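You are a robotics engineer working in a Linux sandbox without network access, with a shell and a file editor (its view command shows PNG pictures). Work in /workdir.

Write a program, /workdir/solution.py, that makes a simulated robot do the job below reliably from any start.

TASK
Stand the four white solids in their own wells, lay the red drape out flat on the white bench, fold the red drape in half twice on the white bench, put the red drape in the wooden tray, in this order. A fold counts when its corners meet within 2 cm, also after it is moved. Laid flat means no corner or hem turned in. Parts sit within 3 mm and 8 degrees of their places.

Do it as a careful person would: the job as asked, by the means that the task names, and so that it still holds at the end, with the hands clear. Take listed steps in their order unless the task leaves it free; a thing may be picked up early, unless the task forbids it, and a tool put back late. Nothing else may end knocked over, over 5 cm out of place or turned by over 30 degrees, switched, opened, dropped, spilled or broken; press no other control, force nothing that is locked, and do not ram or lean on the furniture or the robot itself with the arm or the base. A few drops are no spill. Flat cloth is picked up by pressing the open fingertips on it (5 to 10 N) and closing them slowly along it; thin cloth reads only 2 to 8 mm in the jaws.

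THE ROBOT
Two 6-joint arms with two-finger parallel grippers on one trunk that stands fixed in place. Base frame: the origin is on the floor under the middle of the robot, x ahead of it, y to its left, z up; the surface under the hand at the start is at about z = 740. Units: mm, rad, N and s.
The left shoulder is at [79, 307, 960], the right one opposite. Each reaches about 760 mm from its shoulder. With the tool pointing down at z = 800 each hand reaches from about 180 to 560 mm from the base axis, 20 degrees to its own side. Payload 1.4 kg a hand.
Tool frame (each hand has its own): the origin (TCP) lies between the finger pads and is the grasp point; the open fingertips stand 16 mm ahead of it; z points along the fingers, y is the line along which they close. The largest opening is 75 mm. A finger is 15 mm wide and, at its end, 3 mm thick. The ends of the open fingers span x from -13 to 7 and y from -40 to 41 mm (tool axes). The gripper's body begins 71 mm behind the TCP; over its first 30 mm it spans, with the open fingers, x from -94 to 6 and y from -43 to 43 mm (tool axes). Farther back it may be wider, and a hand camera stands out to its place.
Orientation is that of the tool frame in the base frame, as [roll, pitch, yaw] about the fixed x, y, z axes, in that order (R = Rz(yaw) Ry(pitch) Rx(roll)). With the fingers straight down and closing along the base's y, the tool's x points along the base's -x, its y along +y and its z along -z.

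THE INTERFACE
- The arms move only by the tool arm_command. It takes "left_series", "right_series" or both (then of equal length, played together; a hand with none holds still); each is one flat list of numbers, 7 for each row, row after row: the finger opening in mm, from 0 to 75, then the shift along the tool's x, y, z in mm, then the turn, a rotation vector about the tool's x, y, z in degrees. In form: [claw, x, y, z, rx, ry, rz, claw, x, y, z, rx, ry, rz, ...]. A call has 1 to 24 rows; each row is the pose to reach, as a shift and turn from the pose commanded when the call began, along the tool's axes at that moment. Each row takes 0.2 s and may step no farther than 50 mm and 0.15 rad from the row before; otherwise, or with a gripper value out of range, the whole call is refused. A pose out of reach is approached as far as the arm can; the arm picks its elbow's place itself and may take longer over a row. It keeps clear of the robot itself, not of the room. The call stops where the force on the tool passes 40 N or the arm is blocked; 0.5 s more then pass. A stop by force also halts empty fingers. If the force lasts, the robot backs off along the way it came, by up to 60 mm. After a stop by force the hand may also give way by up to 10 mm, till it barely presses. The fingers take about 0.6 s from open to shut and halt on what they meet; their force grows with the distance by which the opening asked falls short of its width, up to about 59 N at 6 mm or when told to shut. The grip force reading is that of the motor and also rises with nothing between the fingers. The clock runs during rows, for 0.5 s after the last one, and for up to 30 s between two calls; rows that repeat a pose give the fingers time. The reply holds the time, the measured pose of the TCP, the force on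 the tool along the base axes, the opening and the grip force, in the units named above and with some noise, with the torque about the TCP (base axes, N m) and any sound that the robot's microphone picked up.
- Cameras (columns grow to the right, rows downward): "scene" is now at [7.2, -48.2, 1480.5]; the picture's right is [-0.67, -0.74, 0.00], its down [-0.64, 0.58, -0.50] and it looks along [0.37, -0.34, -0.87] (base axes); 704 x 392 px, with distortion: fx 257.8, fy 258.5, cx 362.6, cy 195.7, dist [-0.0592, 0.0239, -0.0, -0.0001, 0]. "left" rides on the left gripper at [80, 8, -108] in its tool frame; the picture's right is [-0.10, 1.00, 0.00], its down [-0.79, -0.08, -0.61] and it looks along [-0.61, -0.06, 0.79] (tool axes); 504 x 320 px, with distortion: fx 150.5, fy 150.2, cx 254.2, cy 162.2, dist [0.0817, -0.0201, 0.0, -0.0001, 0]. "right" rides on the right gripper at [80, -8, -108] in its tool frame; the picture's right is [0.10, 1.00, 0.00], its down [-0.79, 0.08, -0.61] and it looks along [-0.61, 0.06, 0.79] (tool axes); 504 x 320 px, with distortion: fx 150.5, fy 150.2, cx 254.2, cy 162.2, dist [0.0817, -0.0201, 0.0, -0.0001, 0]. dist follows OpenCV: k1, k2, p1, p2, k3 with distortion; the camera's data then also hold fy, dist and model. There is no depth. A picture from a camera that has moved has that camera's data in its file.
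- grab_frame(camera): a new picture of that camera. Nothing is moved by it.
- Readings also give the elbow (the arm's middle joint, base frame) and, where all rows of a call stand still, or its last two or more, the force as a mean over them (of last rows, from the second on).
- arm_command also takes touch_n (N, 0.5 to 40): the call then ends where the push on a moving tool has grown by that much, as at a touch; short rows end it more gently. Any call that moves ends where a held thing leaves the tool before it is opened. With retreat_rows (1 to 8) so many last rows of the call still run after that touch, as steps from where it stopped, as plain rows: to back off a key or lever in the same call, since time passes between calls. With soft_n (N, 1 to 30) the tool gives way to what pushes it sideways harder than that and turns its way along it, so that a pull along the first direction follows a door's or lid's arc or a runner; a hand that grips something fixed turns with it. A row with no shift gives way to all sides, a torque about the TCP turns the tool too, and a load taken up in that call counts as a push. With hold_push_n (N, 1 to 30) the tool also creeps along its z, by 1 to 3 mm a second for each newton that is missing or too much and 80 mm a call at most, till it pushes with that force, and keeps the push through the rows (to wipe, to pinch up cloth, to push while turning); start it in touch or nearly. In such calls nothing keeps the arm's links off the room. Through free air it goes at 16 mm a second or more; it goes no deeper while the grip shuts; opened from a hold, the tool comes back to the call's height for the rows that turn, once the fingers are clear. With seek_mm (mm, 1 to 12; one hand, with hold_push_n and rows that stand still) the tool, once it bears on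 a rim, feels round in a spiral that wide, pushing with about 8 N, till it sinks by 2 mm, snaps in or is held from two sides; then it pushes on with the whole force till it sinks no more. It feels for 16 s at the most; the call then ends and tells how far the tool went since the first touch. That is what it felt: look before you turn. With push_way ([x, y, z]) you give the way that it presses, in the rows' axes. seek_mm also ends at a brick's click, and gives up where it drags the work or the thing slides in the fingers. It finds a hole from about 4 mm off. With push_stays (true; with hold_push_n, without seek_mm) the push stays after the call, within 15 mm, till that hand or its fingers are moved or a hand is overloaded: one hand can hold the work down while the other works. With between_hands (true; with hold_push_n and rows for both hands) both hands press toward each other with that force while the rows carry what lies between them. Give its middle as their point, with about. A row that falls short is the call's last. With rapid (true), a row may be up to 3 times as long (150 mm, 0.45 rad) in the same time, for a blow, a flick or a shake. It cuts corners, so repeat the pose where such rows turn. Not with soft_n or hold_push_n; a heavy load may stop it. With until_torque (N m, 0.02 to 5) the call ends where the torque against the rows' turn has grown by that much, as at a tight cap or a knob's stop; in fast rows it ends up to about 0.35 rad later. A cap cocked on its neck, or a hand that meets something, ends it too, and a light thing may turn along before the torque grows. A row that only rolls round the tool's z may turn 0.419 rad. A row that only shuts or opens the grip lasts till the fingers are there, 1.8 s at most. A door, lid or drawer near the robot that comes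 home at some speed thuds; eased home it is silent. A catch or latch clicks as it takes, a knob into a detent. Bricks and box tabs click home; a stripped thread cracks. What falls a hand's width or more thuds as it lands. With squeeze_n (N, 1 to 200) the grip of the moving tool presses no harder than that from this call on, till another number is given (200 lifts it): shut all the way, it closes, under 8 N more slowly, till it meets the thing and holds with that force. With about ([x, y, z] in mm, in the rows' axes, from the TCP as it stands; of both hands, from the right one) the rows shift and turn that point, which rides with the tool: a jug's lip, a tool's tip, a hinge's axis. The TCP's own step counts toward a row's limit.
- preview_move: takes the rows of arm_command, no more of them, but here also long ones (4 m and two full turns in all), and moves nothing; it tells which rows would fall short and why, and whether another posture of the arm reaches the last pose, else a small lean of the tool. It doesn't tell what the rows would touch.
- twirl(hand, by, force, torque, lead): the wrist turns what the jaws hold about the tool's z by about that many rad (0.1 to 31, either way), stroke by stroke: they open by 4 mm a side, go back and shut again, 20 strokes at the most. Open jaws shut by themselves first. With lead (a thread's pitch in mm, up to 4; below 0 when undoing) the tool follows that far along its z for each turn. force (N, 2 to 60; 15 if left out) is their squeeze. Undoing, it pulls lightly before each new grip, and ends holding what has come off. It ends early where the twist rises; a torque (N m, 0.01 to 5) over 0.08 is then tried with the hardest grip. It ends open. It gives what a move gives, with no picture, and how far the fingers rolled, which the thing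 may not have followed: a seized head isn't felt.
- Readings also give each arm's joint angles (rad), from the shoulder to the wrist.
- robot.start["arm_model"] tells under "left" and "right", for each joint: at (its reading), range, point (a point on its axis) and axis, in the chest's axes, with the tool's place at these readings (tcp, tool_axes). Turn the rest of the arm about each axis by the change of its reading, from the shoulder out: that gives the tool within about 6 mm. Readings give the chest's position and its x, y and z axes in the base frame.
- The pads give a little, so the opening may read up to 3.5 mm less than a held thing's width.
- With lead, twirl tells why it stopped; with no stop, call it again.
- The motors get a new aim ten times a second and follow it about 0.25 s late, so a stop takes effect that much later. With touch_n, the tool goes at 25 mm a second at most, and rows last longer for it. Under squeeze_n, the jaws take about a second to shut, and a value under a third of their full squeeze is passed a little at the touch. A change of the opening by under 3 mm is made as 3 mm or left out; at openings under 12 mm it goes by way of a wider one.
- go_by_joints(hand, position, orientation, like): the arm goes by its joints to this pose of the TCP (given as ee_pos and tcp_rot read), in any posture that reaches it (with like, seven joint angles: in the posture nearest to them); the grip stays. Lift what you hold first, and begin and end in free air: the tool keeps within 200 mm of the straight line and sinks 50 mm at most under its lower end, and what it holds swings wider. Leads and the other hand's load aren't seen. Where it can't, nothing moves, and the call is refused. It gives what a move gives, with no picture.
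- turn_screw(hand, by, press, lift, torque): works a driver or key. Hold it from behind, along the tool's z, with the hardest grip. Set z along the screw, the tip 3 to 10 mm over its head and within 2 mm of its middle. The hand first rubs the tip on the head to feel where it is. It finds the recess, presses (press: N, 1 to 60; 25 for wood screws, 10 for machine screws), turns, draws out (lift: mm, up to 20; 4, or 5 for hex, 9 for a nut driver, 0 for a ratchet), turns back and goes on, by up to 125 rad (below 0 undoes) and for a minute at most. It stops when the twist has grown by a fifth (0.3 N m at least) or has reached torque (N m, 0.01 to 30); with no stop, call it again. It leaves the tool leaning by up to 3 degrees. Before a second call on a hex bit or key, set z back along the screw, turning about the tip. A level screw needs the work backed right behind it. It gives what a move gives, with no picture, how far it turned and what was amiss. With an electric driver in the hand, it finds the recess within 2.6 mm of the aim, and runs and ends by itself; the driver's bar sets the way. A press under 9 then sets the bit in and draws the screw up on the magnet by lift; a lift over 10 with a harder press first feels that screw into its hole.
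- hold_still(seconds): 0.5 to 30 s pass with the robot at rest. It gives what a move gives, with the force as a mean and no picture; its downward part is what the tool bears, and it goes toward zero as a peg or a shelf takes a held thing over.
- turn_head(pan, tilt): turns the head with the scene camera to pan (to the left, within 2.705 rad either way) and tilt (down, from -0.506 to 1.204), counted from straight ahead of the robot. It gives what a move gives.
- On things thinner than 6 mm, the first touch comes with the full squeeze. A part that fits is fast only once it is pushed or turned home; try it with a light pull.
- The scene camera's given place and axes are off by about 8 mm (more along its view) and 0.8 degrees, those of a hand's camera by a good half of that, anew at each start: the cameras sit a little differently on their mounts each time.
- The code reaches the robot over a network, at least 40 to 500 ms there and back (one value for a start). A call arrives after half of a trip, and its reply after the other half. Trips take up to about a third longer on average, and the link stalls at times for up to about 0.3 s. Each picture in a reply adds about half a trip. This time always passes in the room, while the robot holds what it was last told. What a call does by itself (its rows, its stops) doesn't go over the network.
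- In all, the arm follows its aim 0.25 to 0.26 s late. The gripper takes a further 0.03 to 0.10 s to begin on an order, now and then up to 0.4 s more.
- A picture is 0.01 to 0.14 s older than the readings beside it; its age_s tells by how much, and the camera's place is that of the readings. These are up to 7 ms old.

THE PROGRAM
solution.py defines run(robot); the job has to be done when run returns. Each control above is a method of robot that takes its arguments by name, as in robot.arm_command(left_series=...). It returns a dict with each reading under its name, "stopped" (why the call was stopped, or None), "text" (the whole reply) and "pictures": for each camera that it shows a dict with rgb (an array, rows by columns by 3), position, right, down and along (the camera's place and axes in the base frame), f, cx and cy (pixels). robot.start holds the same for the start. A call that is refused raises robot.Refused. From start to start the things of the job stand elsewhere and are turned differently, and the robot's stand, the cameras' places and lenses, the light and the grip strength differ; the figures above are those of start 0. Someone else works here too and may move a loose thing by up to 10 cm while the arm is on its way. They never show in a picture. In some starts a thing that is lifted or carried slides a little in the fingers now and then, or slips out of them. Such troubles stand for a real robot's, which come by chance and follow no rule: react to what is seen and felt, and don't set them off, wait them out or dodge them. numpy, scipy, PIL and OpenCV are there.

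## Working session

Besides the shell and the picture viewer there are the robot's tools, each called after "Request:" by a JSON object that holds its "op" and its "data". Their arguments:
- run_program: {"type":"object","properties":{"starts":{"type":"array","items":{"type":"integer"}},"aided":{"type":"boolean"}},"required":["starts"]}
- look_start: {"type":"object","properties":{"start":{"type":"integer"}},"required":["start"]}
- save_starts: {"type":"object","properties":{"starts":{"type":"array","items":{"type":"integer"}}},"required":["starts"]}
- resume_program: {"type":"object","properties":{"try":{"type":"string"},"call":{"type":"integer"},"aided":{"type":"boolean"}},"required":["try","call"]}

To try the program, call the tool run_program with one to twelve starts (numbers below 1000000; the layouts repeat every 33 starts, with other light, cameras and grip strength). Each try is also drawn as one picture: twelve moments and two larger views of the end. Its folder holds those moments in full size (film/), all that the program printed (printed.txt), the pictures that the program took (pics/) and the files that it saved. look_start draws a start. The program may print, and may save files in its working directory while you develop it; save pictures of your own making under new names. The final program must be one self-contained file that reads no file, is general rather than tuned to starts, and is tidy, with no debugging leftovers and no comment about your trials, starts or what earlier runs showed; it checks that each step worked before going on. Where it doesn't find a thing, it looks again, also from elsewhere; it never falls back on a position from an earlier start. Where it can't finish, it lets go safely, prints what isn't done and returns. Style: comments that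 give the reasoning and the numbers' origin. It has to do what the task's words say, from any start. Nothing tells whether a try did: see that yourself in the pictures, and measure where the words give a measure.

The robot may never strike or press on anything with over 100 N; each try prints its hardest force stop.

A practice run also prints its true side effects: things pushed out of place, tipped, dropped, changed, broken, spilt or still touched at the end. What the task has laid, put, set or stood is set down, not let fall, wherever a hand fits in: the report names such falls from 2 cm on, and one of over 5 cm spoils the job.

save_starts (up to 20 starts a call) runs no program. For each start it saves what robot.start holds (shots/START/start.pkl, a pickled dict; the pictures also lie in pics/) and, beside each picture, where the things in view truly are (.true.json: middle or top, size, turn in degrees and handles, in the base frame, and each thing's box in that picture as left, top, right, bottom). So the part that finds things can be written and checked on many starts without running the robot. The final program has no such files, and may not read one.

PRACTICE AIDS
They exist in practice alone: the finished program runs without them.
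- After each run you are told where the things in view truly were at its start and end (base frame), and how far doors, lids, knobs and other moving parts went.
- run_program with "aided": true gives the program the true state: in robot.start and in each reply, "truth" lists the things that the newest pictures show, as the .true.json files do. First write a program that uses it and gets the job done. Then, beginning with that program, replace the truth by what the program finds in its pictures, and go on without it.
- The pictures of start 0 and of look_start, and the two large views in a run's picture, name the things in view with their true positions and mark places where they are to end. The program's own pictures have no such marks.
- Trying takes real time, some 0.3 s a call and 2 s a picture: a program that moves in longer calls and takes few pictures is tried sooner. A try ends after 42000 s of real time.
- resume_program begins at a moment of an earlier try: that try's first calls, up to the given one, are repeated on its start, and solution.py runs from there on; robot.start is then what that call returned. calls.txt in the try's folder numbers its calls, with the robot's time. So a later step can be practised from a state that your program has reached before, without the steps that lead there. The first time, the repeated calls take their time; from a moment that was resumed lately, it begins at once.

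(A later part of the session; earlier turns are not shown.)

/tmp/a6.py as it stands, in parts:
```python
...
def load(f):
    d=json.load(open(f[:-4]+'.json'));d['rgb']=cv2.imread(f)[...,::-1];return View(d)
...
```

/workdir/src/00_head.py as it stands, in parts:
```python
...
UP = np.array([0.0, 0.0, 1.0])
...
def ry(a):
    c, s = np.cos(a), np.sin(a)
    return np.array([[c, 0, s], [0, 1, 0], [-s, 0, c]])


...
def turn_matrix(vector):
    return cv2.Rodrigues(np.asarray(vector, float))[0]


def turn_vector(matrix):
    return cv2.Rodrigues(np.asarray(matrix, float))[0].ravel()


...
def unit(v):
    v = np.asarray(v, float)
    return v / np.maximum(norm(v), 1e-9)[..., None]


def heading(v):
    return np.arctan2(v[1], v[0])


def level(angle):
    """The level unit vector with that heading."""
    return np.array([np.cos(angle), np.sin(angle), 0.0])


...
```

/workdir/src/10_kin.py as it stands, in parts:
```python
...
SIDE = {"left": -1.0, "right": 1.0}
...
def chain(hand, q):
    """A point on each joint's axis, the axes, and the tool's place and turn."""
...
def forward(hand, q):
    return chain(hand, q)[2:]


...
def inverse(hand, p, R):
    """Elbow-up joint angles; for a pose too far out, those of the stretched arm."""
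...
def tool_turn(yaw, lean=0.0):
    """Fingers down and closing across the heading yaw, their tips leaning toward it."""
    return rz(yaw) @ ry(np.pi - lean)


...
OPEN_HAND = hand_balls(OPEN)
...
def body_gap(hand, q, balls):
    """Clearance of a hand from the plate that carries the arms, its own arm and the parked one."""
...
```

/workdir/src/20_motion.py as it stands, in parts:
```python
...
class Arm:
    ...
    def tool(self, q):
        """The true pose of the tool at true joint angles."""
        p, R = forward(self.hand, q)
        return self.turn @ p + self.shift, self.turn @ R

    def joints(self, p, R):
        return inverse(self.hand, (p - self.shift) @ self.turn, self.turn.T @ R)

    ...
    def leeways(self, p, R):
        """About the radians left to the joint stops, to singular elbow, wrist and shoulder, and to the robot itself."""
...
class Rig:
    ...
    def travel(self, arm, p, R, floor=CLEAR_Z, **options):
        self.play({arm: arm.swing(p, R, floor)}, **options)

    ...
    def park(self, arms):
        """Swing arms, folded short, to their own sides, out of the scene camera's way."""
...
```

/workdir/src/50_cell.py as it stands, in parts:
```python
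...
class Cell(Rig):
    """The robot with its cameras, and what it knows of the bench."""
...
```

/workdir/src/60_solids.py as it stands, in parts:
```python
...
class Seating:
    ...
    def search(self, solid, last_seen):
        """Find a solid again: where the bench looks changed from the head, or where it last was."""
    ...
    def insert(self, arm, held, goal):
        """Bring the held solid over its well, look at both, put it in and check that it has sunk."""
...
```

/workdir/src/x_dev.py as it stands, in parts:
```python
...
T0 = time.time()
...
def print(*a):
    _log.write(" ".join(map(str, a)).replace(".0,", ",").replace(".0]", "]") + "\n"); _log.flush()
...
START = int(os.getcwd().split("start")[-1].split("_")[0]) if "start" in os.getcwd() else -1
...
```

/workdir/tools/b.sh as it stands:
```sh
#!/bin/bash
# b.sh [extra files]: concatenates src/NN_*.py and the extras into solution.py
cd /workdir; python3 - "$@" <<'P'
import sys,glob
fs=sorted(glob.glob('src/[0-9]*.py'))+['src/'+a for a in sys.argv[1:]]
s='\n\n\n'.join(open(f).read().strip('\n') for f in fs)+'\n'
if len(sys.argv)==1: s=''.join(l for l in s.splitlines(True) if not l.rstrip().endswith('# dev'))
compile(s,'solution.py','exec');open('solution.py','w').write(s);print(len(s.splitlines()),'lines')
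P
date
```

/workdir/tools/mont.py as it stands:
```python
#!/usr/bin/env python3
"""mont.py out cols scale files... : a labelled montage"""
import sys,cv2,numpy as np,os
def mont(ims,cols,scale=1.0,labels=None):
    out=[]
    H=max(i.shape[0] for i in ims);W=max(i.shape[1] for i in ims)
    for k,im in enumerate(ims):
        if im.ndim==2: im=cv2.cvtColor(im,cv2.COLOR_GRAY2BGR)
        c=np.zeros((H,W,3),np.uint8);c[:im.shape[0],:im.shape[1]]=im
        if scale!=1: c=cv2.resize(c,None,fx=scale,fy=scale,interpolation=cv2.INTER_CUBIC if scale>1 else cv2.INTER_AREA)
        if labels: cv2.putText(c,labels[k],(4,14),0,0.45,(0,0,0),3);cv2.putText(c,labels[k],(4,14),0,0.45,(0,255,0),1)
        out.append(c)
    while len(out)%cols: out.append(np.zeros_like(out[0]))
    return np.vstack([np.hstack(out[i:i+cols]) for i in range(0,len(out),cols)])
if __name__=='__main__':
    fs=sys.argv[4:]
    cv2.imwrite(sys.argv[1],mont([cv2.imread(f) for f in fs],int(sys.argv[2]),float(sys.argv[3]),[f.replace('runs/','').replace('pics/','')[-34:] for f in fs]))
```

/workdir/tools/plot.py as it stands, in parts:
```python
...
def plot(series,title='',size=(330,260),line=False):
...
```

```bash
cd /workdir && for s in 0 16; do echo "=== $s"; grep -v "refind" runs/063_start$s/log.txt | sed -n '/SEATED/,$p' | grep -v "pressed\|shut \|~~\|\^\^" | cut -c1-200 | head -60; done
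```

```text
=== 0
SEATED call 219 real 370
site [ 400. -240.] 0 5.64 1 [array([96.,  0.]), array([-52., -52.])]
shift holder [96.  0.] 0 0.54 right [-38. -38.  20.] 44.0 50 call 222
   width 42.9
shift tray [-52. -52.] 10 0.96 right [-137.  -35.   -2.] 5.0 0 call 236
   width 4.8
DRAPE spread [[366, -192, 741], [332, -60, 741], [288, -206, 748], [332, -317, 741]] open 0.23 top 809.0 call 252 real 428
   quad [ 325.5 -211.2] len [166.7 224.8 141.8 168.4] blunt [11.4  4.3  0.8 12.8] waves [14.2 56.9  6.9 32.8] area 0.219
  pair 0.004 [([331, -65], 0.12, '1'), ([423, -221], 0.01, '')] True
   agreement 0.99 left [315.1 -97. ] [-47.  25.] 0.59
   agreement 0.96 right [ 389.3 -217.4] [-75. -15.] 0.57
   widths [1.9, 1.9] call 264
   lack 0.00 [-31. -20.   2.  -2. -28.  -4.]
   lack 0.00 [-30. -19.   2.  -3. -29.  -4.]
   lack 0.00 [-29. -18.   2.  -3. -29.  -5.]
   lack 0.00 [-27. -18.   1.  -4. -30.  -5.]
   lack 0.00 [-26. -17.   1.  -5. -30.  -5.]
   lack 0.00 [-25. -17.   1.  -5. -31.  -5.]
   lack 0.00 [-24. -16.   1.  -5. -31.  -5.]
   lack 0.00 [-23. -15.   1.  -5. -32.  -6.]
   lack 0.00 [-22. -15.   1.  -6. -32.  -6.]
   lack 0.00 [-21. -14.   1.  -6. -33.  -6.]
   stretch 357 337
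   lack 0.00 [-35. -43.   5.  -6. -45. -10.]
   laid -1
  ! stopped in row 5 (right hand): the arm was blocked (arm near the robot's body); the commanded pose is now the measured one [40, 40]
  ! right hand out of reach, approached as far as the arm can: row 1 (row 1: the arm would meet the robot's body; short by 14.0 mm and 0.017 rad) [50, 50]
Taking the drape anew: right hand out of reach, approached as far as the arm can: row 1 (row 1: the arm would meet the robot's body; short by 14.0 mm and 0.017 rad).
  ! stopped in row 3 (right hand): the arm was blocked (arm near the robot's body); the commanded pose is now the measured one [55.5, 57.7]
  ! stopped in row 1 (right hand): the arm was blocked (arm near the robot's body); the commanded pose is now the measured one [58.5, 57.7]
  ! stopped in row 1 (right hand): the arm was blocked (arm near the robot's body); the commanded pose is now the measured one [58.5, 57.7]
  ! stopped in row 1 (right hand): the arm was blocked (arm near the robot's body); the commanded pose is now the measured one [58.5, 57.7]
DONE 1 calls 298
Traceback (most recent call last):
  File "solution.py", line 2166, in run
    self.lay(turn) if len(grips) == 2 else self.trail(*grips)
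  File "solution.py", line 2231, in lay
    hands.release(way * self.site.R[:, 0])
  File "solution.py", line 2094, in release
    self.cell.play(paths, claw=opening)
  File "solution.py", line 380, in play
    self.follow(tracks)
  File "solution.py", line 412, in follow
    raise Stopped(trouble)
<run_path>.Stopped: right hand out of reach, approached as far as the arm can: row 1 (row 1: the arm would meet the robot's body; short by 14.0 mm and 0.017 rad)

During handling of the above exception, another exception occurred:

Traceback (most recent call last):
  File "solution.py", line 2530, in run
    try: main(Spy(robot))
  File "solution.py", line 2570, in main
    try: job.run()
  File "solution.py", line 2491, in run
    self.drape()
  File "solution.py", line 2464, in drape
    self.spreading.run()
  File "solution.py", line 2169, in run
    hands.give_up(self.site)
  File "solution.py", line 2104, in give_up
=== 16
SEATED call 231 real 356
site [ 400. -280.] 0 5.21 1 [array([60., 72.]), array([-86.7,  17.3])]
shift holder [60. 72.] 0 0.85 left [38. 38. 20.] 44.0 50 call 234
   width 43.4
shift tray [-86.7  17.3] 0 0.85 right [ -35. -137.   -2.] 5.0 0 call 247
   width 4.7
DRAPE spread [[376, -208, 741], [336, -94, 741], [301, -280, 741], [411, -329, 744]] open 0.25 top 816.0 call 263 real 408
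   quad [ 340.  -244.9] len [169.3 258.9 142.2 170.8] blunt [6.2 4.8 9.2 4.2] waves [18.8 28.1  4.3 31.4] area 0.245
  pair 0.012 [([217, -311], 0.06, ''), ([412, -329], 0.53, '3')] False
  pair 0.012 [([412, -329], 0.53, '3'), ([217, -311], 0.06, '')] False
  pair 0.007 [([333, -98], 0.03, '1'), ([217, -311], 0.06, '')] True
  ! right hand out of reach, approached as far as the arm can: row 3 (row 3: the arm would meet the robot's body; short by 17.0 mm and 0.0 rad) [57.4, 59.2]
Taking the drape anew: right hand out of reach, approached as far as the arm can: row 3 (row 3: the arm would meet the robot's body; short by 17.0 mm and 0.0 rad).
DRAPE spread [[376, -208, 741], [336, -94, 741], [301, -280, 741], [411, -329, 744]] open 0.25 top 816.0 call 275 real 426
   quad [ 342.1 -245.8] len [177.6 259.1 142.7 172.5] blunt [12.4  5.2  9.3  4.4] waves [17.4 28.   4.3 28.6] area 0.245
  pair 0.010 [([217, -311], 0.06, ''), ([412, -329], 0.55, '3')] False
  pair 0.010 [([412, -329], 0.55, '3'), ([217, -311], 0.06, '')] False
  pair 0.008 [([333, -98], 0.04, '1'), ([217, -311], 0.06, '')] True
  ! right hand out of reach, approached as far as the arm can: row 3 (row 3: the arm would meet the robot's body; short by 18.0 mm and 0.0 rad) [57.4, 59.2]
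Taking the drape anew: right hand out of reach, approached as far as the arm can: row 3 (row 3: the arm would meet the robot's body; short by 18.0 mm and 0.0 rad).
DRAPE spread [[376, -208, 741], [336, -94, 741], [301, -280, 741], [411, -329, 744]] open 0.25 top 816.0 call 287 real 440
   quad [ 340.9 -245. ] len [171.  259.2 144.8 170.1] blunt [7.1 5.4 8.6 6.4] waves [18.2 27.7  4.1 29.4] area 0.245
  pair 0.015 [([216, -312], 0.08, ''), ([412, -329], 0.61, '3')] False
  pair 0.015 [([412, -329], 0.61, '3'), ([216, -312], 0.08, '')] False
  pair 0.007 [([302, -133], 0, ''), ([216, -312], 0.08, '')] True
  ! right hand out of reach, approached as far as the arm can: row 2 (row 2: the arm would meet the robot's body; short by 5.0 mm and 0.0 rad) [57.4, 59.2]
Taking the drape anew: right hand out of reach, approached as far as the arm can: row 2 (row 2: the arm would meet the robot's body; short by 5.0 mm and 0.0 rad).
DRAPE spread [[376, -208, 741], [336, -94, 741], [301, -280, 741], [411, -329, 744]] open 0.25 top 816.0 call 299 real 455
   quad [ 341.8 -245.8] len [175.6 259.2 143.7 170.6] blunt [9.6 5.2 9.  5.7] waves [18.  28.1  3.9 28.7] area 0.245
  pair 0.011 [([217, -311], 0.05, ''), ([412, -329], 0.61, '3')] False
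  pair 0.011 [([412, -329], 0.61, '3'), ([217, -311], 0.05, '')] False
  pair 0.006 [([333, -98], 0.03, '1'), ([217, -311], 0.05, '')] True
  ! right hand out of reach, approached as far as the arm can: row 3 (row 3: the arm would meet the robot's body; short by 18.0 mm and 0.0 rad) [57.4, 59.2]
Taking the drape anew: right hand out of reach, approached as far as the arm can: row 3 (row 3: the arm would meet the robot's body; short by 18.0 mm and 0.0 rad).
DRAPE spread [[376, -208, 741], [336, -94, 741], [301, -280, 741], [411, -329, 744]] open 0.25 top 816.0 call 311 real 471
   quad [ 341.1 -245.4] len [172.7 258.4 144.2 170.8] blunt [8.7 4.7 8.4 6. ] waves [18.5 27.7  4.3 29.4] area 0.245
  pair 0.017 [([217, -312], 0.07, ''), ([412, -329], 0.63, '3')] False
  pair 0.017 [([412, -329], 0.63, '3'), ([217, -312], 0.07, '')] False
  pair 0.007 [([334, -98], 0.04, '1'), ([217, -312], 0.07, '')] True
  ! right hand out of reach, approached as far as the arm can: row 3 (row 3: the arm would meet the robot's body; short by 17.0 mm and 0.0 rad) [57.4, 59.2]
Taking the drape anew: right hand out of reach, approached as far as the arm can: row 3 (row 3: the arm would meet the robot's body; short by 17.0 mm and 0.0 rad).
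DRAPE spread [[376, -208, 741], [336, -94, 741], [301, -280, 741], [411, -329, 744]] open 0.25 top 816.0 call 323 real 487
   quad [ 341.4 -245.5] len [173.3 259.  143.3 170.7] blunt [8.8 5.1 8.5 4.8] waves [18.  28.3  3.9 29.1] area 0.245
  pair 0.013 [([216, -311], 0.08, ''), ([411, -329], 0.56, '3')] False
  pair 0.013 [([411, -329], 0.56, '3'), ([216, -311], 0.08, '')] False
  pair 0.008 [([334, -97], 0.04, '1'), ([216, -311], 0.08, '')] True
  ! right hand out of reach, approached as far as the arm can: row 3 (row 3: the arm would meet the robot's body; short by 19.0 mm and 0.0 rad) [57.4, 59.2]
Taking the drape anew: right hand out of reach, approached as far as the arm can: row 3 (row 3: the arm would meet the robot's body; short by 19.0 mm and 0.0 rad).
DRAPE spread [[376, -208, 741], [336, -94, 741], [301, -280, 741], [411, -329, 744]] open 0.25 top 816.0 call 335 real 504
   quad [ 340.4 -244.9] len [170.9 259.3 141.5 171. ] blunt [7.2 5.5 8.9 3.9] waves [18.4 27.9  4.3 31.2] area 0.245
  pair 0.014 [([217, -311], 0.07, ''), ([412, -329], 0.55, '3')] False
  pair 0.014 [([412, -329], 0.55, '3'), ([217, -311], 0.07, '')] False
  pair 0.008 [([334, -98], 0.04, '1'), ([217, -311], 0.07, '')] True
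  ! right hand out of reach, approached as far as the arm can: row 3 (row 3: the arm would meet the robot's body; short by 18.0 mm and 0.0 rad) [57.4, 59.2]
Taking the drape anew: right hand out of reach, approached as far as the arm can: row 3 (row 3: the arm would meet the robot's body; short by 18.0 mm and 0.0 rad).
DRAPE spread [[376, -208, 741], [336, -94, 741], [301, -280, 741], [411, -329, 744]] open 0.25 top 816.0 call 347 real 519
   quad [ 340.7 -245.2] len [170.6 258.3 144.3 170.5] blunt [7.1 4.8 9.1 5.6] waves [18.7 27.8  4.1 29.7] area 0.245
  pair 0.014 [([217, -311], 0.06, ''), ([412, -329], 0.55, '3')] False
  pair 0.014 [([412, -329], 0.55, '3'), ([217, -311], 0.06, '')] False
  pair 0.007 [([333, -98], 0.04, '1'), ([217, -311], 0.06, '')] True
```

```bash
cd /workdir && cat src/x_gap.py && ls old tools && cat runs/*/log.txt | grep -o "(row [0-9]*: [a-z' ]*\|blocked ([a-z' ]*)\|stopped in row [0-9]* ([a-z ]*): [a-z ]*" | sed 's/row [0-9]*/row/' | sort | uniq -c | sort -rn | head -20; python3 -c "
import pickle
d=pickle.load(open('shots/0/start.pkl','rb'))
print(d.keys()); print(d['text'][:1500]); print(d['arm_model'])"
```

```text
def main(robot):
    c = Cell(robot); rng = np.random.default_rng(START); out = []
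    while len(out) < 900 and time.time() - T0 < 400:
        m = rng.uniform([250, -260, 760], [520, 260, 1100]); al = level(np.radians(-90 + rng.uniform(-80, 80)))
        Rs = [turn_matrix(rng.uniform(-0.45, 0.45, 3) * [1, 1, 0]) @ tool_turn(heading(m - a.shoulder) + rng.uniform(-1.8, 1.8)) for a in c.arms]
        if rng.random() < 0.6: Rs = [turn_matrix(rng.uniform(0, 0.6) * np.cross(level(heading(m - a.shoulder)), UP)) @ R for a, R in zip(c.arms, Rs)]
        def poses(d): return [(m + s * d / 2 * al - R @ FINGERTIP, R) for s, R in zip((-1, 1), Rs)]
        def gap(d): return arms_gap(*[a.joints(*P) for a, P in zip(c.arms, poses(d))])
        d0 = next((d for d in range(60, 500, 10) if min(gap(d), gap(d + 60)) > 95), None)
        if not d0: continue
        ds = [d0 + 60] + list(d0 - 20 - 9 * np.arange(21))
        if min(a.leeway(*P) for d in (ds[0], ds[1], ds[-1]) for a, P in zip(c.arms, poses(d))) < 0.05: continue
        series = {}
        for k, a in enumerate(c.arms):
            p0, R0 = a.told; P = [poses(d)[k] for d in ds]
            P = [a.tool(q) for q in np.linspace(a.aim, a.joints(*P[0]), 4)[1:-1]] + P
            series[a.hand + "_series"] = [float(x) for p, R in P for x in (75, *(R0.T @ (p - p0)), *np.degrees(turn_vector(R0.T @ R)))]
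        try: r = robot.preview_move(**series)
        except robot.Refused as e: print("refused", e); continue
        pass
        out.append(([[a.joints(*P) for a, P in zip(c.arms, poses(d))] for d in ds], r["text"]))
    pickle.dump(out, open("gap.pkl", "wb")); print(len(out))
old:
a2.py
a3.py
a4.py
a5.py
e1.py
e2.py
e3.py
kin0.py
summ.py
vis0.py
x_cloth1.py
x_drag.py
x_fold028.py
x_fold2.py
x_fold2_one.py
x_fold2_roll.py
x_fold2_two.py
x_pinch2.py
x_solids.py
x_spread.py
x_survey.py
x_touch.py

tools:
b.sh
cells.py
crop.py
dm.py
known.pkl
lib.py
mont.py
pl.py
plot.py
sites.pkl
sub.py
tx.py
    113 (row: the arm would meet the robot's body
     17 (row: the arm would meet the other arm
     13 stopped in row (right hand): the arm was blocked 
     12 stopped in row (left hand): the held thing left the tool
      8 stopped in row (right hand): the held thing left the tool
      7 stopped in row (left hand): the arm was blocked 
      6 stopped in row (right hand): the force on the tool passed its limit at 
      5 (row: joint 
      4 stopped in row (left hand): the arm was blocked
      3 stopped in row (left hand): the force on the tool passed its limit at 
      2 stopped in row (right hand): the arm was blocked
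dict_keys(['stopped', 'text', 't', 'left_ee_pos', 'left_tcp_rot', 'left_contact_force', 'left_wrist_torque', 'left_width', 'left_gripper_force', 'left_joint angles', 'left_elbow', 'right_ee_pos', 'right_tcp_rot', 'right_contact_force', 'right_wrist_torque', 'right_width', 'right_gripper_force', 'right_joint angles', 'right_elbow', 'chest position', 'chest axes', 'head pan, tilt', 'pictures', 'arm_model'])
t: 0.0
left_ee_pos: [292.7, 408.5, 964.1]
left_tcp_rot: [-3.14, -0.016, -3.133]
left_contact_force: [0.0, 0.0, -0.1]
left_wrist_torque: [0.02, 0.02, -0.01]
left_width: 75.1
left_gripper_force: 0.1
left_joint angles: [-0.374, 0.112, 0.0, 1.773, 1.272, 1.574, -0.365]
left_elbow: [105.9, 318.0, 1221.9]
right_ee_pos: [367.0, -269.1, 963.6]
right_tcp_rot: [-3.131, 0.006, -3.136]
right_contact_force: [-0.4, 0.2, 1.0]
right_wrist_torque: [0.0, -0.02, 0.0]
right_width: 75.1
right_gripper_force: 0.1
right_joint angles: [0.094, 0.304, 0.0, 1.538, 1.295, 1.581, 0.089]
right_elbow: [159.1, -291.1, 1212.1]
chest position: [0.1, -0.1, 960.2]
chest axes: [[1.0, 0.0, 0.0], [0.0, 1.0, 0.0], [0.0, 0.0, 1.0]]
head pan, tilt: [-0.737, 1.049]
{'left': {'at': [-0.37263, 0.11205, 0.0, 1.77291, 1.27217, 1.57446, -0.36442], 'range': [[-2.58309, 3.01942], [-1.53589, 2.05949], [0.0, 0.0], [0.03491, 3.05433], [-1.53589, 1.53589], [0.03491, 3.10669], [-2.05949, 2.05949]], 'point': [[60.0, 300.0, -40.9], [78.6, 307.3, 0.0], [78.6, 307.3, 0.0], [106.1, 318.0, 262.3], [340.4, 409.6, 243.7], [376.1, 423.6, 169.1], [338.8, 409.1, 134.4]], 'axis': [[0.0, 0.0, -1.0], [-0.3641, 0.9314, 0.0], [0.0, 0.0, 0.0], [-0.3641, 0.9314, 0.0], [-0.3641, 0.9314, 0.0], [0.9312, 0.3641, -0.0156], [0.0159, 0.0023, 0.9999]], 'slides': [False, False, False, False, False, False, False], 'tcp': [292.7, 408.5, 4.1], 'tool_axes':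 [[-0.9998, -0.0082, 0.0159], [-0.0082, 1.0, -0.0021], [-0.0159, -0.0023, -0.9999]]}, 'right': {'at': [0.09372, 0.30439, 0.0, 1.53694, 1.29503, 1.58162, 0.08831], 'range': [[-2.58309, 3.01942], [-1.53589, 2.05949], [0.0, 0.0], [0.03491, 3.05433], [-1.53589, 1.53589], [0.03491, 3.10669], [-2.05949, 2.05949]], 'point': [[60.0, -300.0, -40.9], [79.9, -298.1, 0.0], [79.9, -298.1, 0.0], [158.7, -290.7, 251.9], [409.7, -267.1, 244.2], [449.4, -263.4, 170.4], [410.3, -267.4, 134.9]], 'axis': [[0.0, 0.0, 1.0], [-0.0937, 0.9956, 0.0], [0.0, 0.0, 0.0], [-0.0937, 0.9956, 0.0], [-0.0937, 0.9956, 0.0], [-0.9956, -0.0937, -0.0051], [0.0061, -0.0103, -0.9999]], 'slides': [False, False, False, False, False, False, False], 'tcp': [367.1, -269.0, 3.6], 'tool_axes': [[-1.0, -0.0055, -0.0061], [-0.0054, 0.9999, -0.0103], [0.0061, -0.0103, -0.9999]]}}
```

```bash
cd /workdir && mv src/x_gap.py old/
cat > src/x_body.py <<'E'


def main(robot):
    c = Cell(robot); rng = np.random.default_rng(START); out = []
    a = c.arms[START % 2]; c.park([o for o in c.arms if o is not a])
    c.travel(a, a.shoulder + [350, 0, -60], tool_turn(0))
    while len(out) < 800 and time.time() - T0 < 330:
        end = np.array([rng.uniform(100, 200), a.shoulder[1] + SIDE[a.hand] * rng.uniform(-260, 480), rng.choice([rng.uniform(750, 860), rng.uniform(750, 1000)])])
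        way = unit(level(rng.uniform(-0.5, 0.5)) + UP * rng.uniform(0, 0.5) * (end[2] > 860))
        R = turn_matrix(rng.uniform(-0.3, 0.3, 3) * [1, 1, 0]) @ tool_turn(heading(end + 130 * way - a.shoulder) + rng.uniform(-2.2, 2.2), rng.uniform(-0.9, 0.9))
        if rng.random() < 0.4: R = ry(rng.uniform(0, 0.8)) @ tool_turn(heading(end + 130 * way - a.shoulder) + rng.uniform(-2.2, 2.2), rng.uniform(-0.3, 0.3))
        d0 = next((d for d in range(0, 400, 10) if body_gap(a.hand, a.joints(end + d * way, R), OPEN_HAND) > 70), None)
        if d0 is None: continue
        ds = [d0 + 40] + list(d0 - 7 * np.arange(21))
        if min(a.leeways(end + d * way, R)[:8].min() for d in (ds[0], ds[1], ds[12])) < 0.04: continue
        p0, R0 = a.told; P = [(end + d * way, R) for d in ds]; claw = float(rng.choice([0, 58, 75]))
        Q = [a.joints(*p) for p in P]
        P = [a.tool(q) for q in np.linspace(a.aim, Q[0], 4)[1:-1]] + P
        try: r = robot.preview_move(**{a.hand + "_series": [float(x) for p, R in P for x in (claw, *(R0.T @ (p - p0)), *np.degrees(turn_vector(R0.T @ R)))]})
        except robot.Refused as e: print("refused", e); continue
        out.append((a.hand, claw, Q, r["text"]))
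    pickle.dump(out, open("body.pkl", "wb")); print(len(out))
E
tools/b.sh x_dev.py x_body.py
```

```text
2587 lines
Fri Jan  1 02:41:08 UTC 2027
```

Request:
{"op": "run_program", "data": {"starts": [0,1,2,3], "aided": true}}

```text
start 0: the program ran to its end; ended at 319 s after 802 calls; force stops 0; side effects: none; picture: runs/064_start0/film.png
truly, at the start (base frame, mm): wooden holder middle [661.0, -84.0, 752.0], turned -14.0 degrees; white cube middle [446.0, 107.0, 770.0], turned -65.0 degrees; white cylinder middle [517.0, 72.0, 783.0], turned -159.0 degrees; white six-sided prism middle [587.0, 165.0, 779.0], turned -21.0 degrees; white ball middle [507.0, 202.0, 774.0], turned -136.0 degrees; red drape middle [317.0, -185.0, 758.0], its own corners [[366.0, -192.0, 741.0], [332.0, -60.0, 741.0], [288.0, -206.0, 748.0], [332.0, -317.0, 741.0]], 23% lying open; white bench top [450.0, -252.0, 740.0], turned 45.0 degrees; parts board middle [504.0, 144.0, 747.0], turned -136.0 degrees; wooden tray middle [86.0, -474.0, 754.0], turned -145.0 degrees
truly, at the end (base frame, mm): wooden holder middle [661.0, -84.0, 752.0], turned -14.0 degrees; white cube middle [446.0, 107.0, 770.0], turned -65.0 degrees; white cylinder middle [517.0, 72.0, 783.0], turned -159.0 degrees; white six-sided prism middle [587.0, 165.0, 779.0], turned -21.0 degrees; white ball middle [507.0, 202.0, 774.0], turned -136.0 degrees; red drape middle [317.0, -185.0, 758.0], its own corners [[366.0, -192.0, 741.0], [332.0, -60.0, 741.0], [288.0, -206.0, 748.0], [332.0, -317.0, 741.0]], 23% lying open; white bench top [450.0, -252.0, 740.0], turned 45.0 degrees; drape tray top [86.0, -474.0, 745.0], turned -145.0 degrees; parts board middle [504.0, 144.0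, 747.0], turned -136.0 degrees; wooden tray middle [86.0, -474.0, 754.0], turned -145.0 degrees

start 1: the program ran to its end; ended at 158 s after 802 calls; force stops 0; side effects: none; picture: runs/064_start1/film.png
truly, at the start (base frame, mm): wooden holder middle [511.0, 524.0, 752.0], turned 50.0 degrees; white cube middle [234.0, 455.0, 770.0], turned -93.0 degrees; white cylinder middle [388.0, 456.0, 764.0], turned -86.0 degrees; white six-sided prism middle [321.0, 588.0, 776.0], turned -102.0 degrees; white ball middle [238.0, 539.0, 774.0], turned -93.0 degrees; red drape middle [443.0, 166.0, 758.0], its own corners [[483.0, 195.0, 740.0], [377.0, 268.0, 745.0], [440.0, 133.0, 741.0], [558.0, 116.0, 741.0]], 23% lying open; drape tray top [326.0, -211.0, 745.0], turned -95.0 degrees; parts board middle [276.0, 494.0, 747.0], turned -93.0 degrees; wooden tray middle [326.0, -211.0, 754.0], turned -95.0 degrees
truly, at the end (base frame, mm): wooden holder middle [511.0, 524.0, 752.0], turned 50.0 degrees; white cube middle [234.0, 455.0, 770.0], turned -93.0 degrees; white cylinder middle [388.0, 456.0, 764.0], turned -86.0 degrees; white six-sided prism middle [321.0, 588.0, 776.0], turned -102.0 degrees; white ball middle [238.0, 539.0, 774.0], turned -93.0 degrees; red drape middle [443.0, 166.0, 758.0], its own corners [[483.0, 195.0, 740.0], [377.0, 268.0, 745.0], [440.0, 133.0, 741.0], [558.0, 116.0, 741.0]], 23% lying open; white bench top [496.0, 190.0, 740.0], turned 90.0 degrees; drape tray top [326.0, -211.0, 745.0], turned -95.0 degrees; wooden tray middle [326.0, -211.0, 754.0], turned -95.0 degrees; parts board middle [276.0, 494.0, 747.0], turned -93.0 degrees

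start 2: the program ran to its end; ended at 83 s after 803 calls; force stops 0; side effects: none; picture: runs/064_start2/film.png
truly, at the start (base frame, mm): wooden holder middle [477.0, 643.0, 752.0], turned 172.0 degrees; white cube middle [232.0, 491.0, 770.0], turned -103.0 degrees; white cylinder middle [347.0, 537.0, 780.0], turned -168.0 degrees; white six-sided prism middle [307.0, 627.0, 776.0], turned 104.0 degrees; white ball middle [220.0, 584.0, 774.0], turned -98.0 degrees; red drape middle [452.0, 211.0, 764.0], its own corners [[482.0, 237.0, 741.0], [381.0, 309.0, 741.0], [442.0, 174.0, 742.0], [541.0, 133.0, 741.0]], 22% lying open; white bench top [496.0, 240.0, 740.0], turned 90.0 degrees; drape tray top [363.0, -4.0, 745.0], turned -81.0 degrees; wooden tray middle [363.0, -4.0, 754.0], turned -81.0 degrees; parts board middle [254.0, 537.0, 747.0], turned -98.0 degrees
truly, at the end (base frame, mm): wooden holder middle [477.0, 643.0, 752.0], turned 172.0 degrees; white cube middle [232.0, 491.0, 770.0], turned -103.0 degrees; white cylinder middle [347.0, 537.0, 780.0], turned -168.0 degrees; white six-sided prism middle [307.0, 627.0, 776.0], turned 104.0 degrees; white ball middle [220.0, 584.0, 774.0], turned -98.0 degrees; red drape middle [452.0, 211.0, 764.0], its own corners [[482.0, 237.0, 741.0], [381.0, 309.0, 741.0], [442.0, 174.0, 742.0], [541.0, 133.0, 741.0]], 22% lying open; white bench top [496.0, 240.0, 740.0], turned 90.0 degrees; drape tray top [363.0, -4.0, 745.0], turned -81.0 degrees; parts board middle [254.0, 537.0, 747.0], turned -98.0 degrees; wooden tray middle [363.0, -4.0, 754.0], turned -81.0 degrees

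start 3: the program ran to its end; ended at 222 s after 802 calls; force stops 0; side effects: none; picture: runs/064_start3/film.png
truly, at the start (base frame, mm): wooden holder middle [518.0, 488.0, 752.0], turned 123.0 degrees; white cube middle [228.0, 381.0, 770.0], turned -77.0 degrees; white cylinder middle [336.0, 376.0, 783.0], turned 109.0 degrees; white six-sided prism middle [278.0, 503.0, 779.0], turned -68.0 degrees; white ball middle [209.0, 463.0, 774.0], turned -77.0 degrees; red drape middle [380.0, 122.0, 759.0], its own corners [[412.0, 154.0, 741.0], [303.0, 226.0, 741.0], [370.0, 54.0, 741.0], [491.0, 42.0, 741.0]], 25% lying open; white bench top [496.0, 140.0, 740.0], turned 90.0 degrees; drape tray top [343.0, -281.0, 745.0], turned -92.0 degrees; parts board middle [257.0, 431.0, 747.0], turned -77.0 degrees; wooden tray middle [343.0, -281.0, 754.0], turned -92.0 degrees
truly, at the end (base frame, mm): wooden holder middle [518.0, 488.0, 752.0], turned 123.0 degrees; white cube middle [228.0, 381.0, 770.0], turned -77.0 degrees; white cylinder middle [336.0, 376.0, 783.0], turned 109.0 degrees; white six-sided prism middle [278.0, 503.0, 779.0], turned -68.0 degrees; white ball middle [209.0, 463.0, 774.0], turned -77.0 degrees; red drape middle [380.0, 122.0, 759.0], its own corners [[412.0, 154.0, 741.0], [303.0, 226.0, 741.0], [370.0, 54.0, 741.0], [491.0, 42.0, 741.0]], 25% lying open; white bench top [496.0, 140.0, 740.0], turned 90.0 degrees; drape tray top [343.0, -281.0, 745.0], turned -92.0 degrees; wooden tray middle [343.0, -281.0, 754.0], turned -92.0 degrees; parts board middle [257.0, 431.0, 747.0], turned -77.0 degrees
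```

```bash
cd /workdir && cat tools/lib.py tools/plot.py | head -70; cat > tools/body.py <<'E'
import sys; sys.path.insert(0,'tools')
from lib import *
import glob, pickle, re, collections
D=[d for f in sorted(glob.glob('runs/064_start*/body.pkl')) for d in pickle.load(open(f,'rb'))]
print(len(D)); print(D[0][3][:700]); print(D[5][3][:500])
E
python3 tools/body.py
```

```text
"""Loads the src modules for offline work."""
import glob,pickle,sys,json,time
sys.path.insert(0,'/workdir/tools')
from mont import mont
for _f in sorted(glob.glob('/workdir/src/[0-9]*.py')): exec(compile(open(_f).read(),_f,'exec'))
np.set_printoptions(precision=2,suppress=True,linewidth=170)
def bgr(v,scale=1):
    im=(np.clip(v.colour[...,::-1]*215,0,255)).astype(np.uint8)
    return cv2.resize(im,None,fx=scale,fy=scale,interpolation=cv2.INTER_CUBIC) if scale!=1 else im.copy()
def dots(im,uv,scale=1,col=(0,255,0),r=1):
    for u in np.asarray(uv).reshape(-1,2):
        if abs(u).max()<5000: cv2.circle(im,tuple(int(round(16*((x+.5)*scale-.5))) for x in u),int(16*r),col,-1,cv2.LINE_AA,4)
    return im
def load_survey(f):
    st,out=pickle.load(open(f,'rb'))
    arms={h:Arm(h,st) for h in SIDE};cams={h:Camera(h,st,arms.get(h)) for h in ('scene','left','right')}
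    V=[];T={t['name']:t for t in st['truth']}
    for o in out:
        if o['cam'] in arms: arms[o['cam']].drag=o['drag'];arms[o['cam']].width=75
        V.append(View(cams[o['cam']],o['pic']));T.update(o['truth'])
    return V,T,arms,cams

SHAPES={s.name:s for s in (CUBE,HEXAGON,CYLINDER,BALL,HOLDER,TRAY,BOARD)}
def show(*a,**k): pass
def miss(*a): return ''
def load_dbg(f):
    d=pickle.load(open(f,'rb')); v=View.__new__(View); v.__dict__.update(d['view']); v.colour=v.colour.astype(np.float32); v.grey=v.colour.mean(2); v.bench=v.open&v.white&(v.grey>0.38)
    return v,[SHAPES[n].at(p,R) for n,p,R in d['things'] if n in SHAPES],d['points'],d['truth']
import cv2,numpy as np
COL=[(200,0,0),(0,0,220),(0,150,0),(0,140,255),(160,0,160),(0,0,0)]
def plot(series,title='',size=(330,260),line=False):
    im=np.full((size[1],size[0],3),255,np.uint8)
    X=np.concatenate([s[0] for s in series]);Y=np.concatenate([s[1] for s in series])
    x0,x1,y0,y1=X.min(),X.max()+1e-9,Y.min(),Y.max()+1e-9
    f=lambda x,y:(int(40+(x-x0)/(x1-x0)*(size[0]-50)),int(size[1]-20-(y-y0)/(y1-y0)*(size[1]-40)))
    cv2.line(im,f(x0,0),f(x1,0),(200,200,200));cv2.line(im,f(0,y0),f(0,y1),(200,200,200))
    for k,(x,y) in enumerate(series):
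        P=[f(a,b) for a,b in zip(x,y)]
        for p in P: cv2.circle(im,p,2,COL[k%6],-1)
        if line: cv2.polylines(im,[np.array(P)],False,COL[k%6])
    for t,p in ((title,(60,12)),('%.2f'%y1,(0,24)),('%.2f'%y0,(0,size[1]-20)),('%.2f'%x0,(35,size[1]-5)),('%.2f'%x1,(size[0]-45,size[1]-5))): cv2.putText(im,t,p,0,0.4,(0,0,0))
    return im
3200
left hand would fall short: row 7, 8, 9, 10, 11, 12, 13, 14, 15, 16, 17, 18, 19, 20, 21, 22, 23, 24 (row 7: the arm would meet the robot's body; short by 6.0 mm and 0.0 rad; no clear posture reaches the last pose from here)
left hand would fall short: row 13, 14, 15, 16, 17, 18, 19, 20, 21, 22, 23, 24 (row 13: the arm would meet the robot's body; short by 8.0 mm and 0.0 rad; no clear posture reaches the last pose from here)
```

```bash
cd /workdir && cat > tools/body.py <<'E'
import sys; sys.path.insert(0,'tools')
from lib import *
from plot import plot
import glob, pickle, re, collections
D=[d for f in sorted(glob.glob('runs/064_start*/body.pkl')) for d in pickle.load(open(f,'rb'))]
B=[];why=collections.Counter()
for hand,claw,Q,text in D:
    m=re.search(r"\(row (\d+): ([^;]*); short by ([\d.]+) mm",text)
    why[m and m[2][:30]]+=1
    if m and 'body' in m[2] and int(m[1])>=4:
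        i=int(m[1])-3; p,R=forward(hand,Q[i]); way=unit(forward(hand,Q[0])[0]-p)
        p=p+min(float(m[3]),7 if i>1 else 40)*way
        B.append((hand,claw,inverse(hand,p,R),p,R,way,i))
if __name__=='__main__':
    print(why,len(B),collections.Counter(b[6] for b in B))
    g=np.array([body_gap(b[0],b[2],OPEN_HAND) for b in B]);P=np.array([b[3] for b in B]);cl=np.array([b[1] for b in B])
    print(np.percentile(g,[0,5,25,50,75,95,100]))
    ims=[plot([(P[cl==c,k],g[cl==c]) for c in (0,58,75)],'gap vs '+'xyz'[k],(500,330)) for k in range(3)]
    K=np.array([chain(b[0],b[2])[0][4] for b in B])
    ims.append(plot([(K[:,1],K[:,0])],'knuckle',(500,330)))
    cv2.imwrite('v/a.png',np.vstack([np.hstack(ims[:2]),np.hstack(ims[2:])]))
E
python3 tools/body.py
```

```text
Counter({"the arm would meet the robot's": 2449, None: 713, 'joint 6 at its end (1 is at th': 29, 'joint 3 at its end (1 is at th': 6, 'joint 4 at its end (1 is at th': 2, 'joint 3, 4 at its end (1 is at': 1}) 2449 Counter({13: 311, 14: 287, 11: 244, 10: 216, 15: 195, 12: 186, 9: 175, 16: 154, 8: 126, 17: 106, 18: 91, 20: 80, 7: 78, 19: 77, 21: 70, 6: 32, 5: 12, 4: 6, 3: 2, 2: 1})
[-27.29 -16.17  -2.     9.13  24.45  43.97  76.17]
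```

View /workdir/v/a.png

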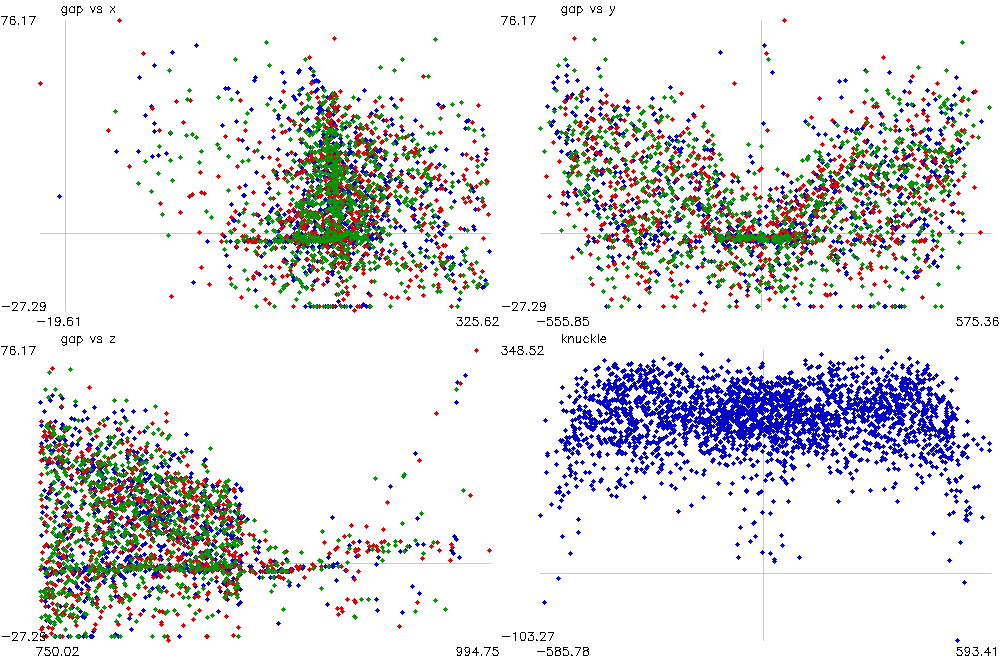

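```bash
cd /workdir && cat > /tmp/b2.py <<'E'
import sys; sys.path.insert(0,'/workdir/tools')
from body import *
W=[]
for hand,claw,q,p,R,way,i in B:
    C=p+OPEN_HAND[:,:3]@R.T; k=(C[:,0]-OPEN_HAND[:,3]).argmin()
    W.append((*C[k]-[OPEN_HAND[k,3],0,0],k,claw))
W=np.array(W); f=W[:,3]<6; b=W[:,3]>=36; m=~f&~b
ims=[plot([(W[s,1],W[s,0]) for s in (f,m,b)],'x vs y',(1000,330))]
ins=abs(W[:,1])<400
ims.append(np.hstack([plot([(W[s&ins&t&(W[:,0]>100),2],W[s&ins&t&(W[:,0]>100),0]) for s in (f,m,b)],'x vs z',(500,330)) for t in (abs(W[:,1])<90,abs(W[:,1])>150)]))
cv2.imwrite('v/a.png',np.vstack(ims))
for k in range(len(OPEN_HAND)):
    s=(W[:,3]==k)&ins&(W[:,2]<880)
    if s.sum()>3: print(k,OPEN_HAND[k],s.sum(),np.percentile(W[s,0],[0,10,50,90,100]))
E
python3 /tmp/b2.py
```

```text
0 [ -7.  -38.5  15.    1. ] 50 [153.64 161.58 165.22 169.87 178.35]
1 [-7.  38.5 15.   1. ] 33 [151.75 156.43 165.53 170.75 185.3 ]
4 [  5.5 -38.5  15.    1. ] 120 [108.63 146.54 163.46 166.08 167.96]
5 [ 5.5 38.5 15.   1. ] 186 [ 65.59 148.81 163.71 166.16 168.71]
30 [-47.  -48.5 -58.   11. ] 72 [158.16 166.29 174.59 183.37 192.63]
31 [-47.   48.5 -58.   11. ] 48 [158.46 163.85 172.3  179.93 188.78]
34 [  0.5 -48.5 -58.   11. ] 64 [157.63 164.44 167.5  168.99 170.28]
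35 [  0.5  48.5 -58.   11. ] 63 [157.31 166.1  168.14 169.45 169.9 ]
36 [-74. -22. -94.  26.] 28 [155.68 161.55 174.19 183.62 191.54]
37 [-74.  22. -94.  26.] 35 [156.87 163.38 176.11 184.12 188.22]
41 [  88.    0. -118.   26.] 235 [ 89.61 137.72 151.21 160.91 168.1 ]
42 [ -44.    0. -150.   38.] 13 [149.5  152.78 162.43 170.41 172.12]
```

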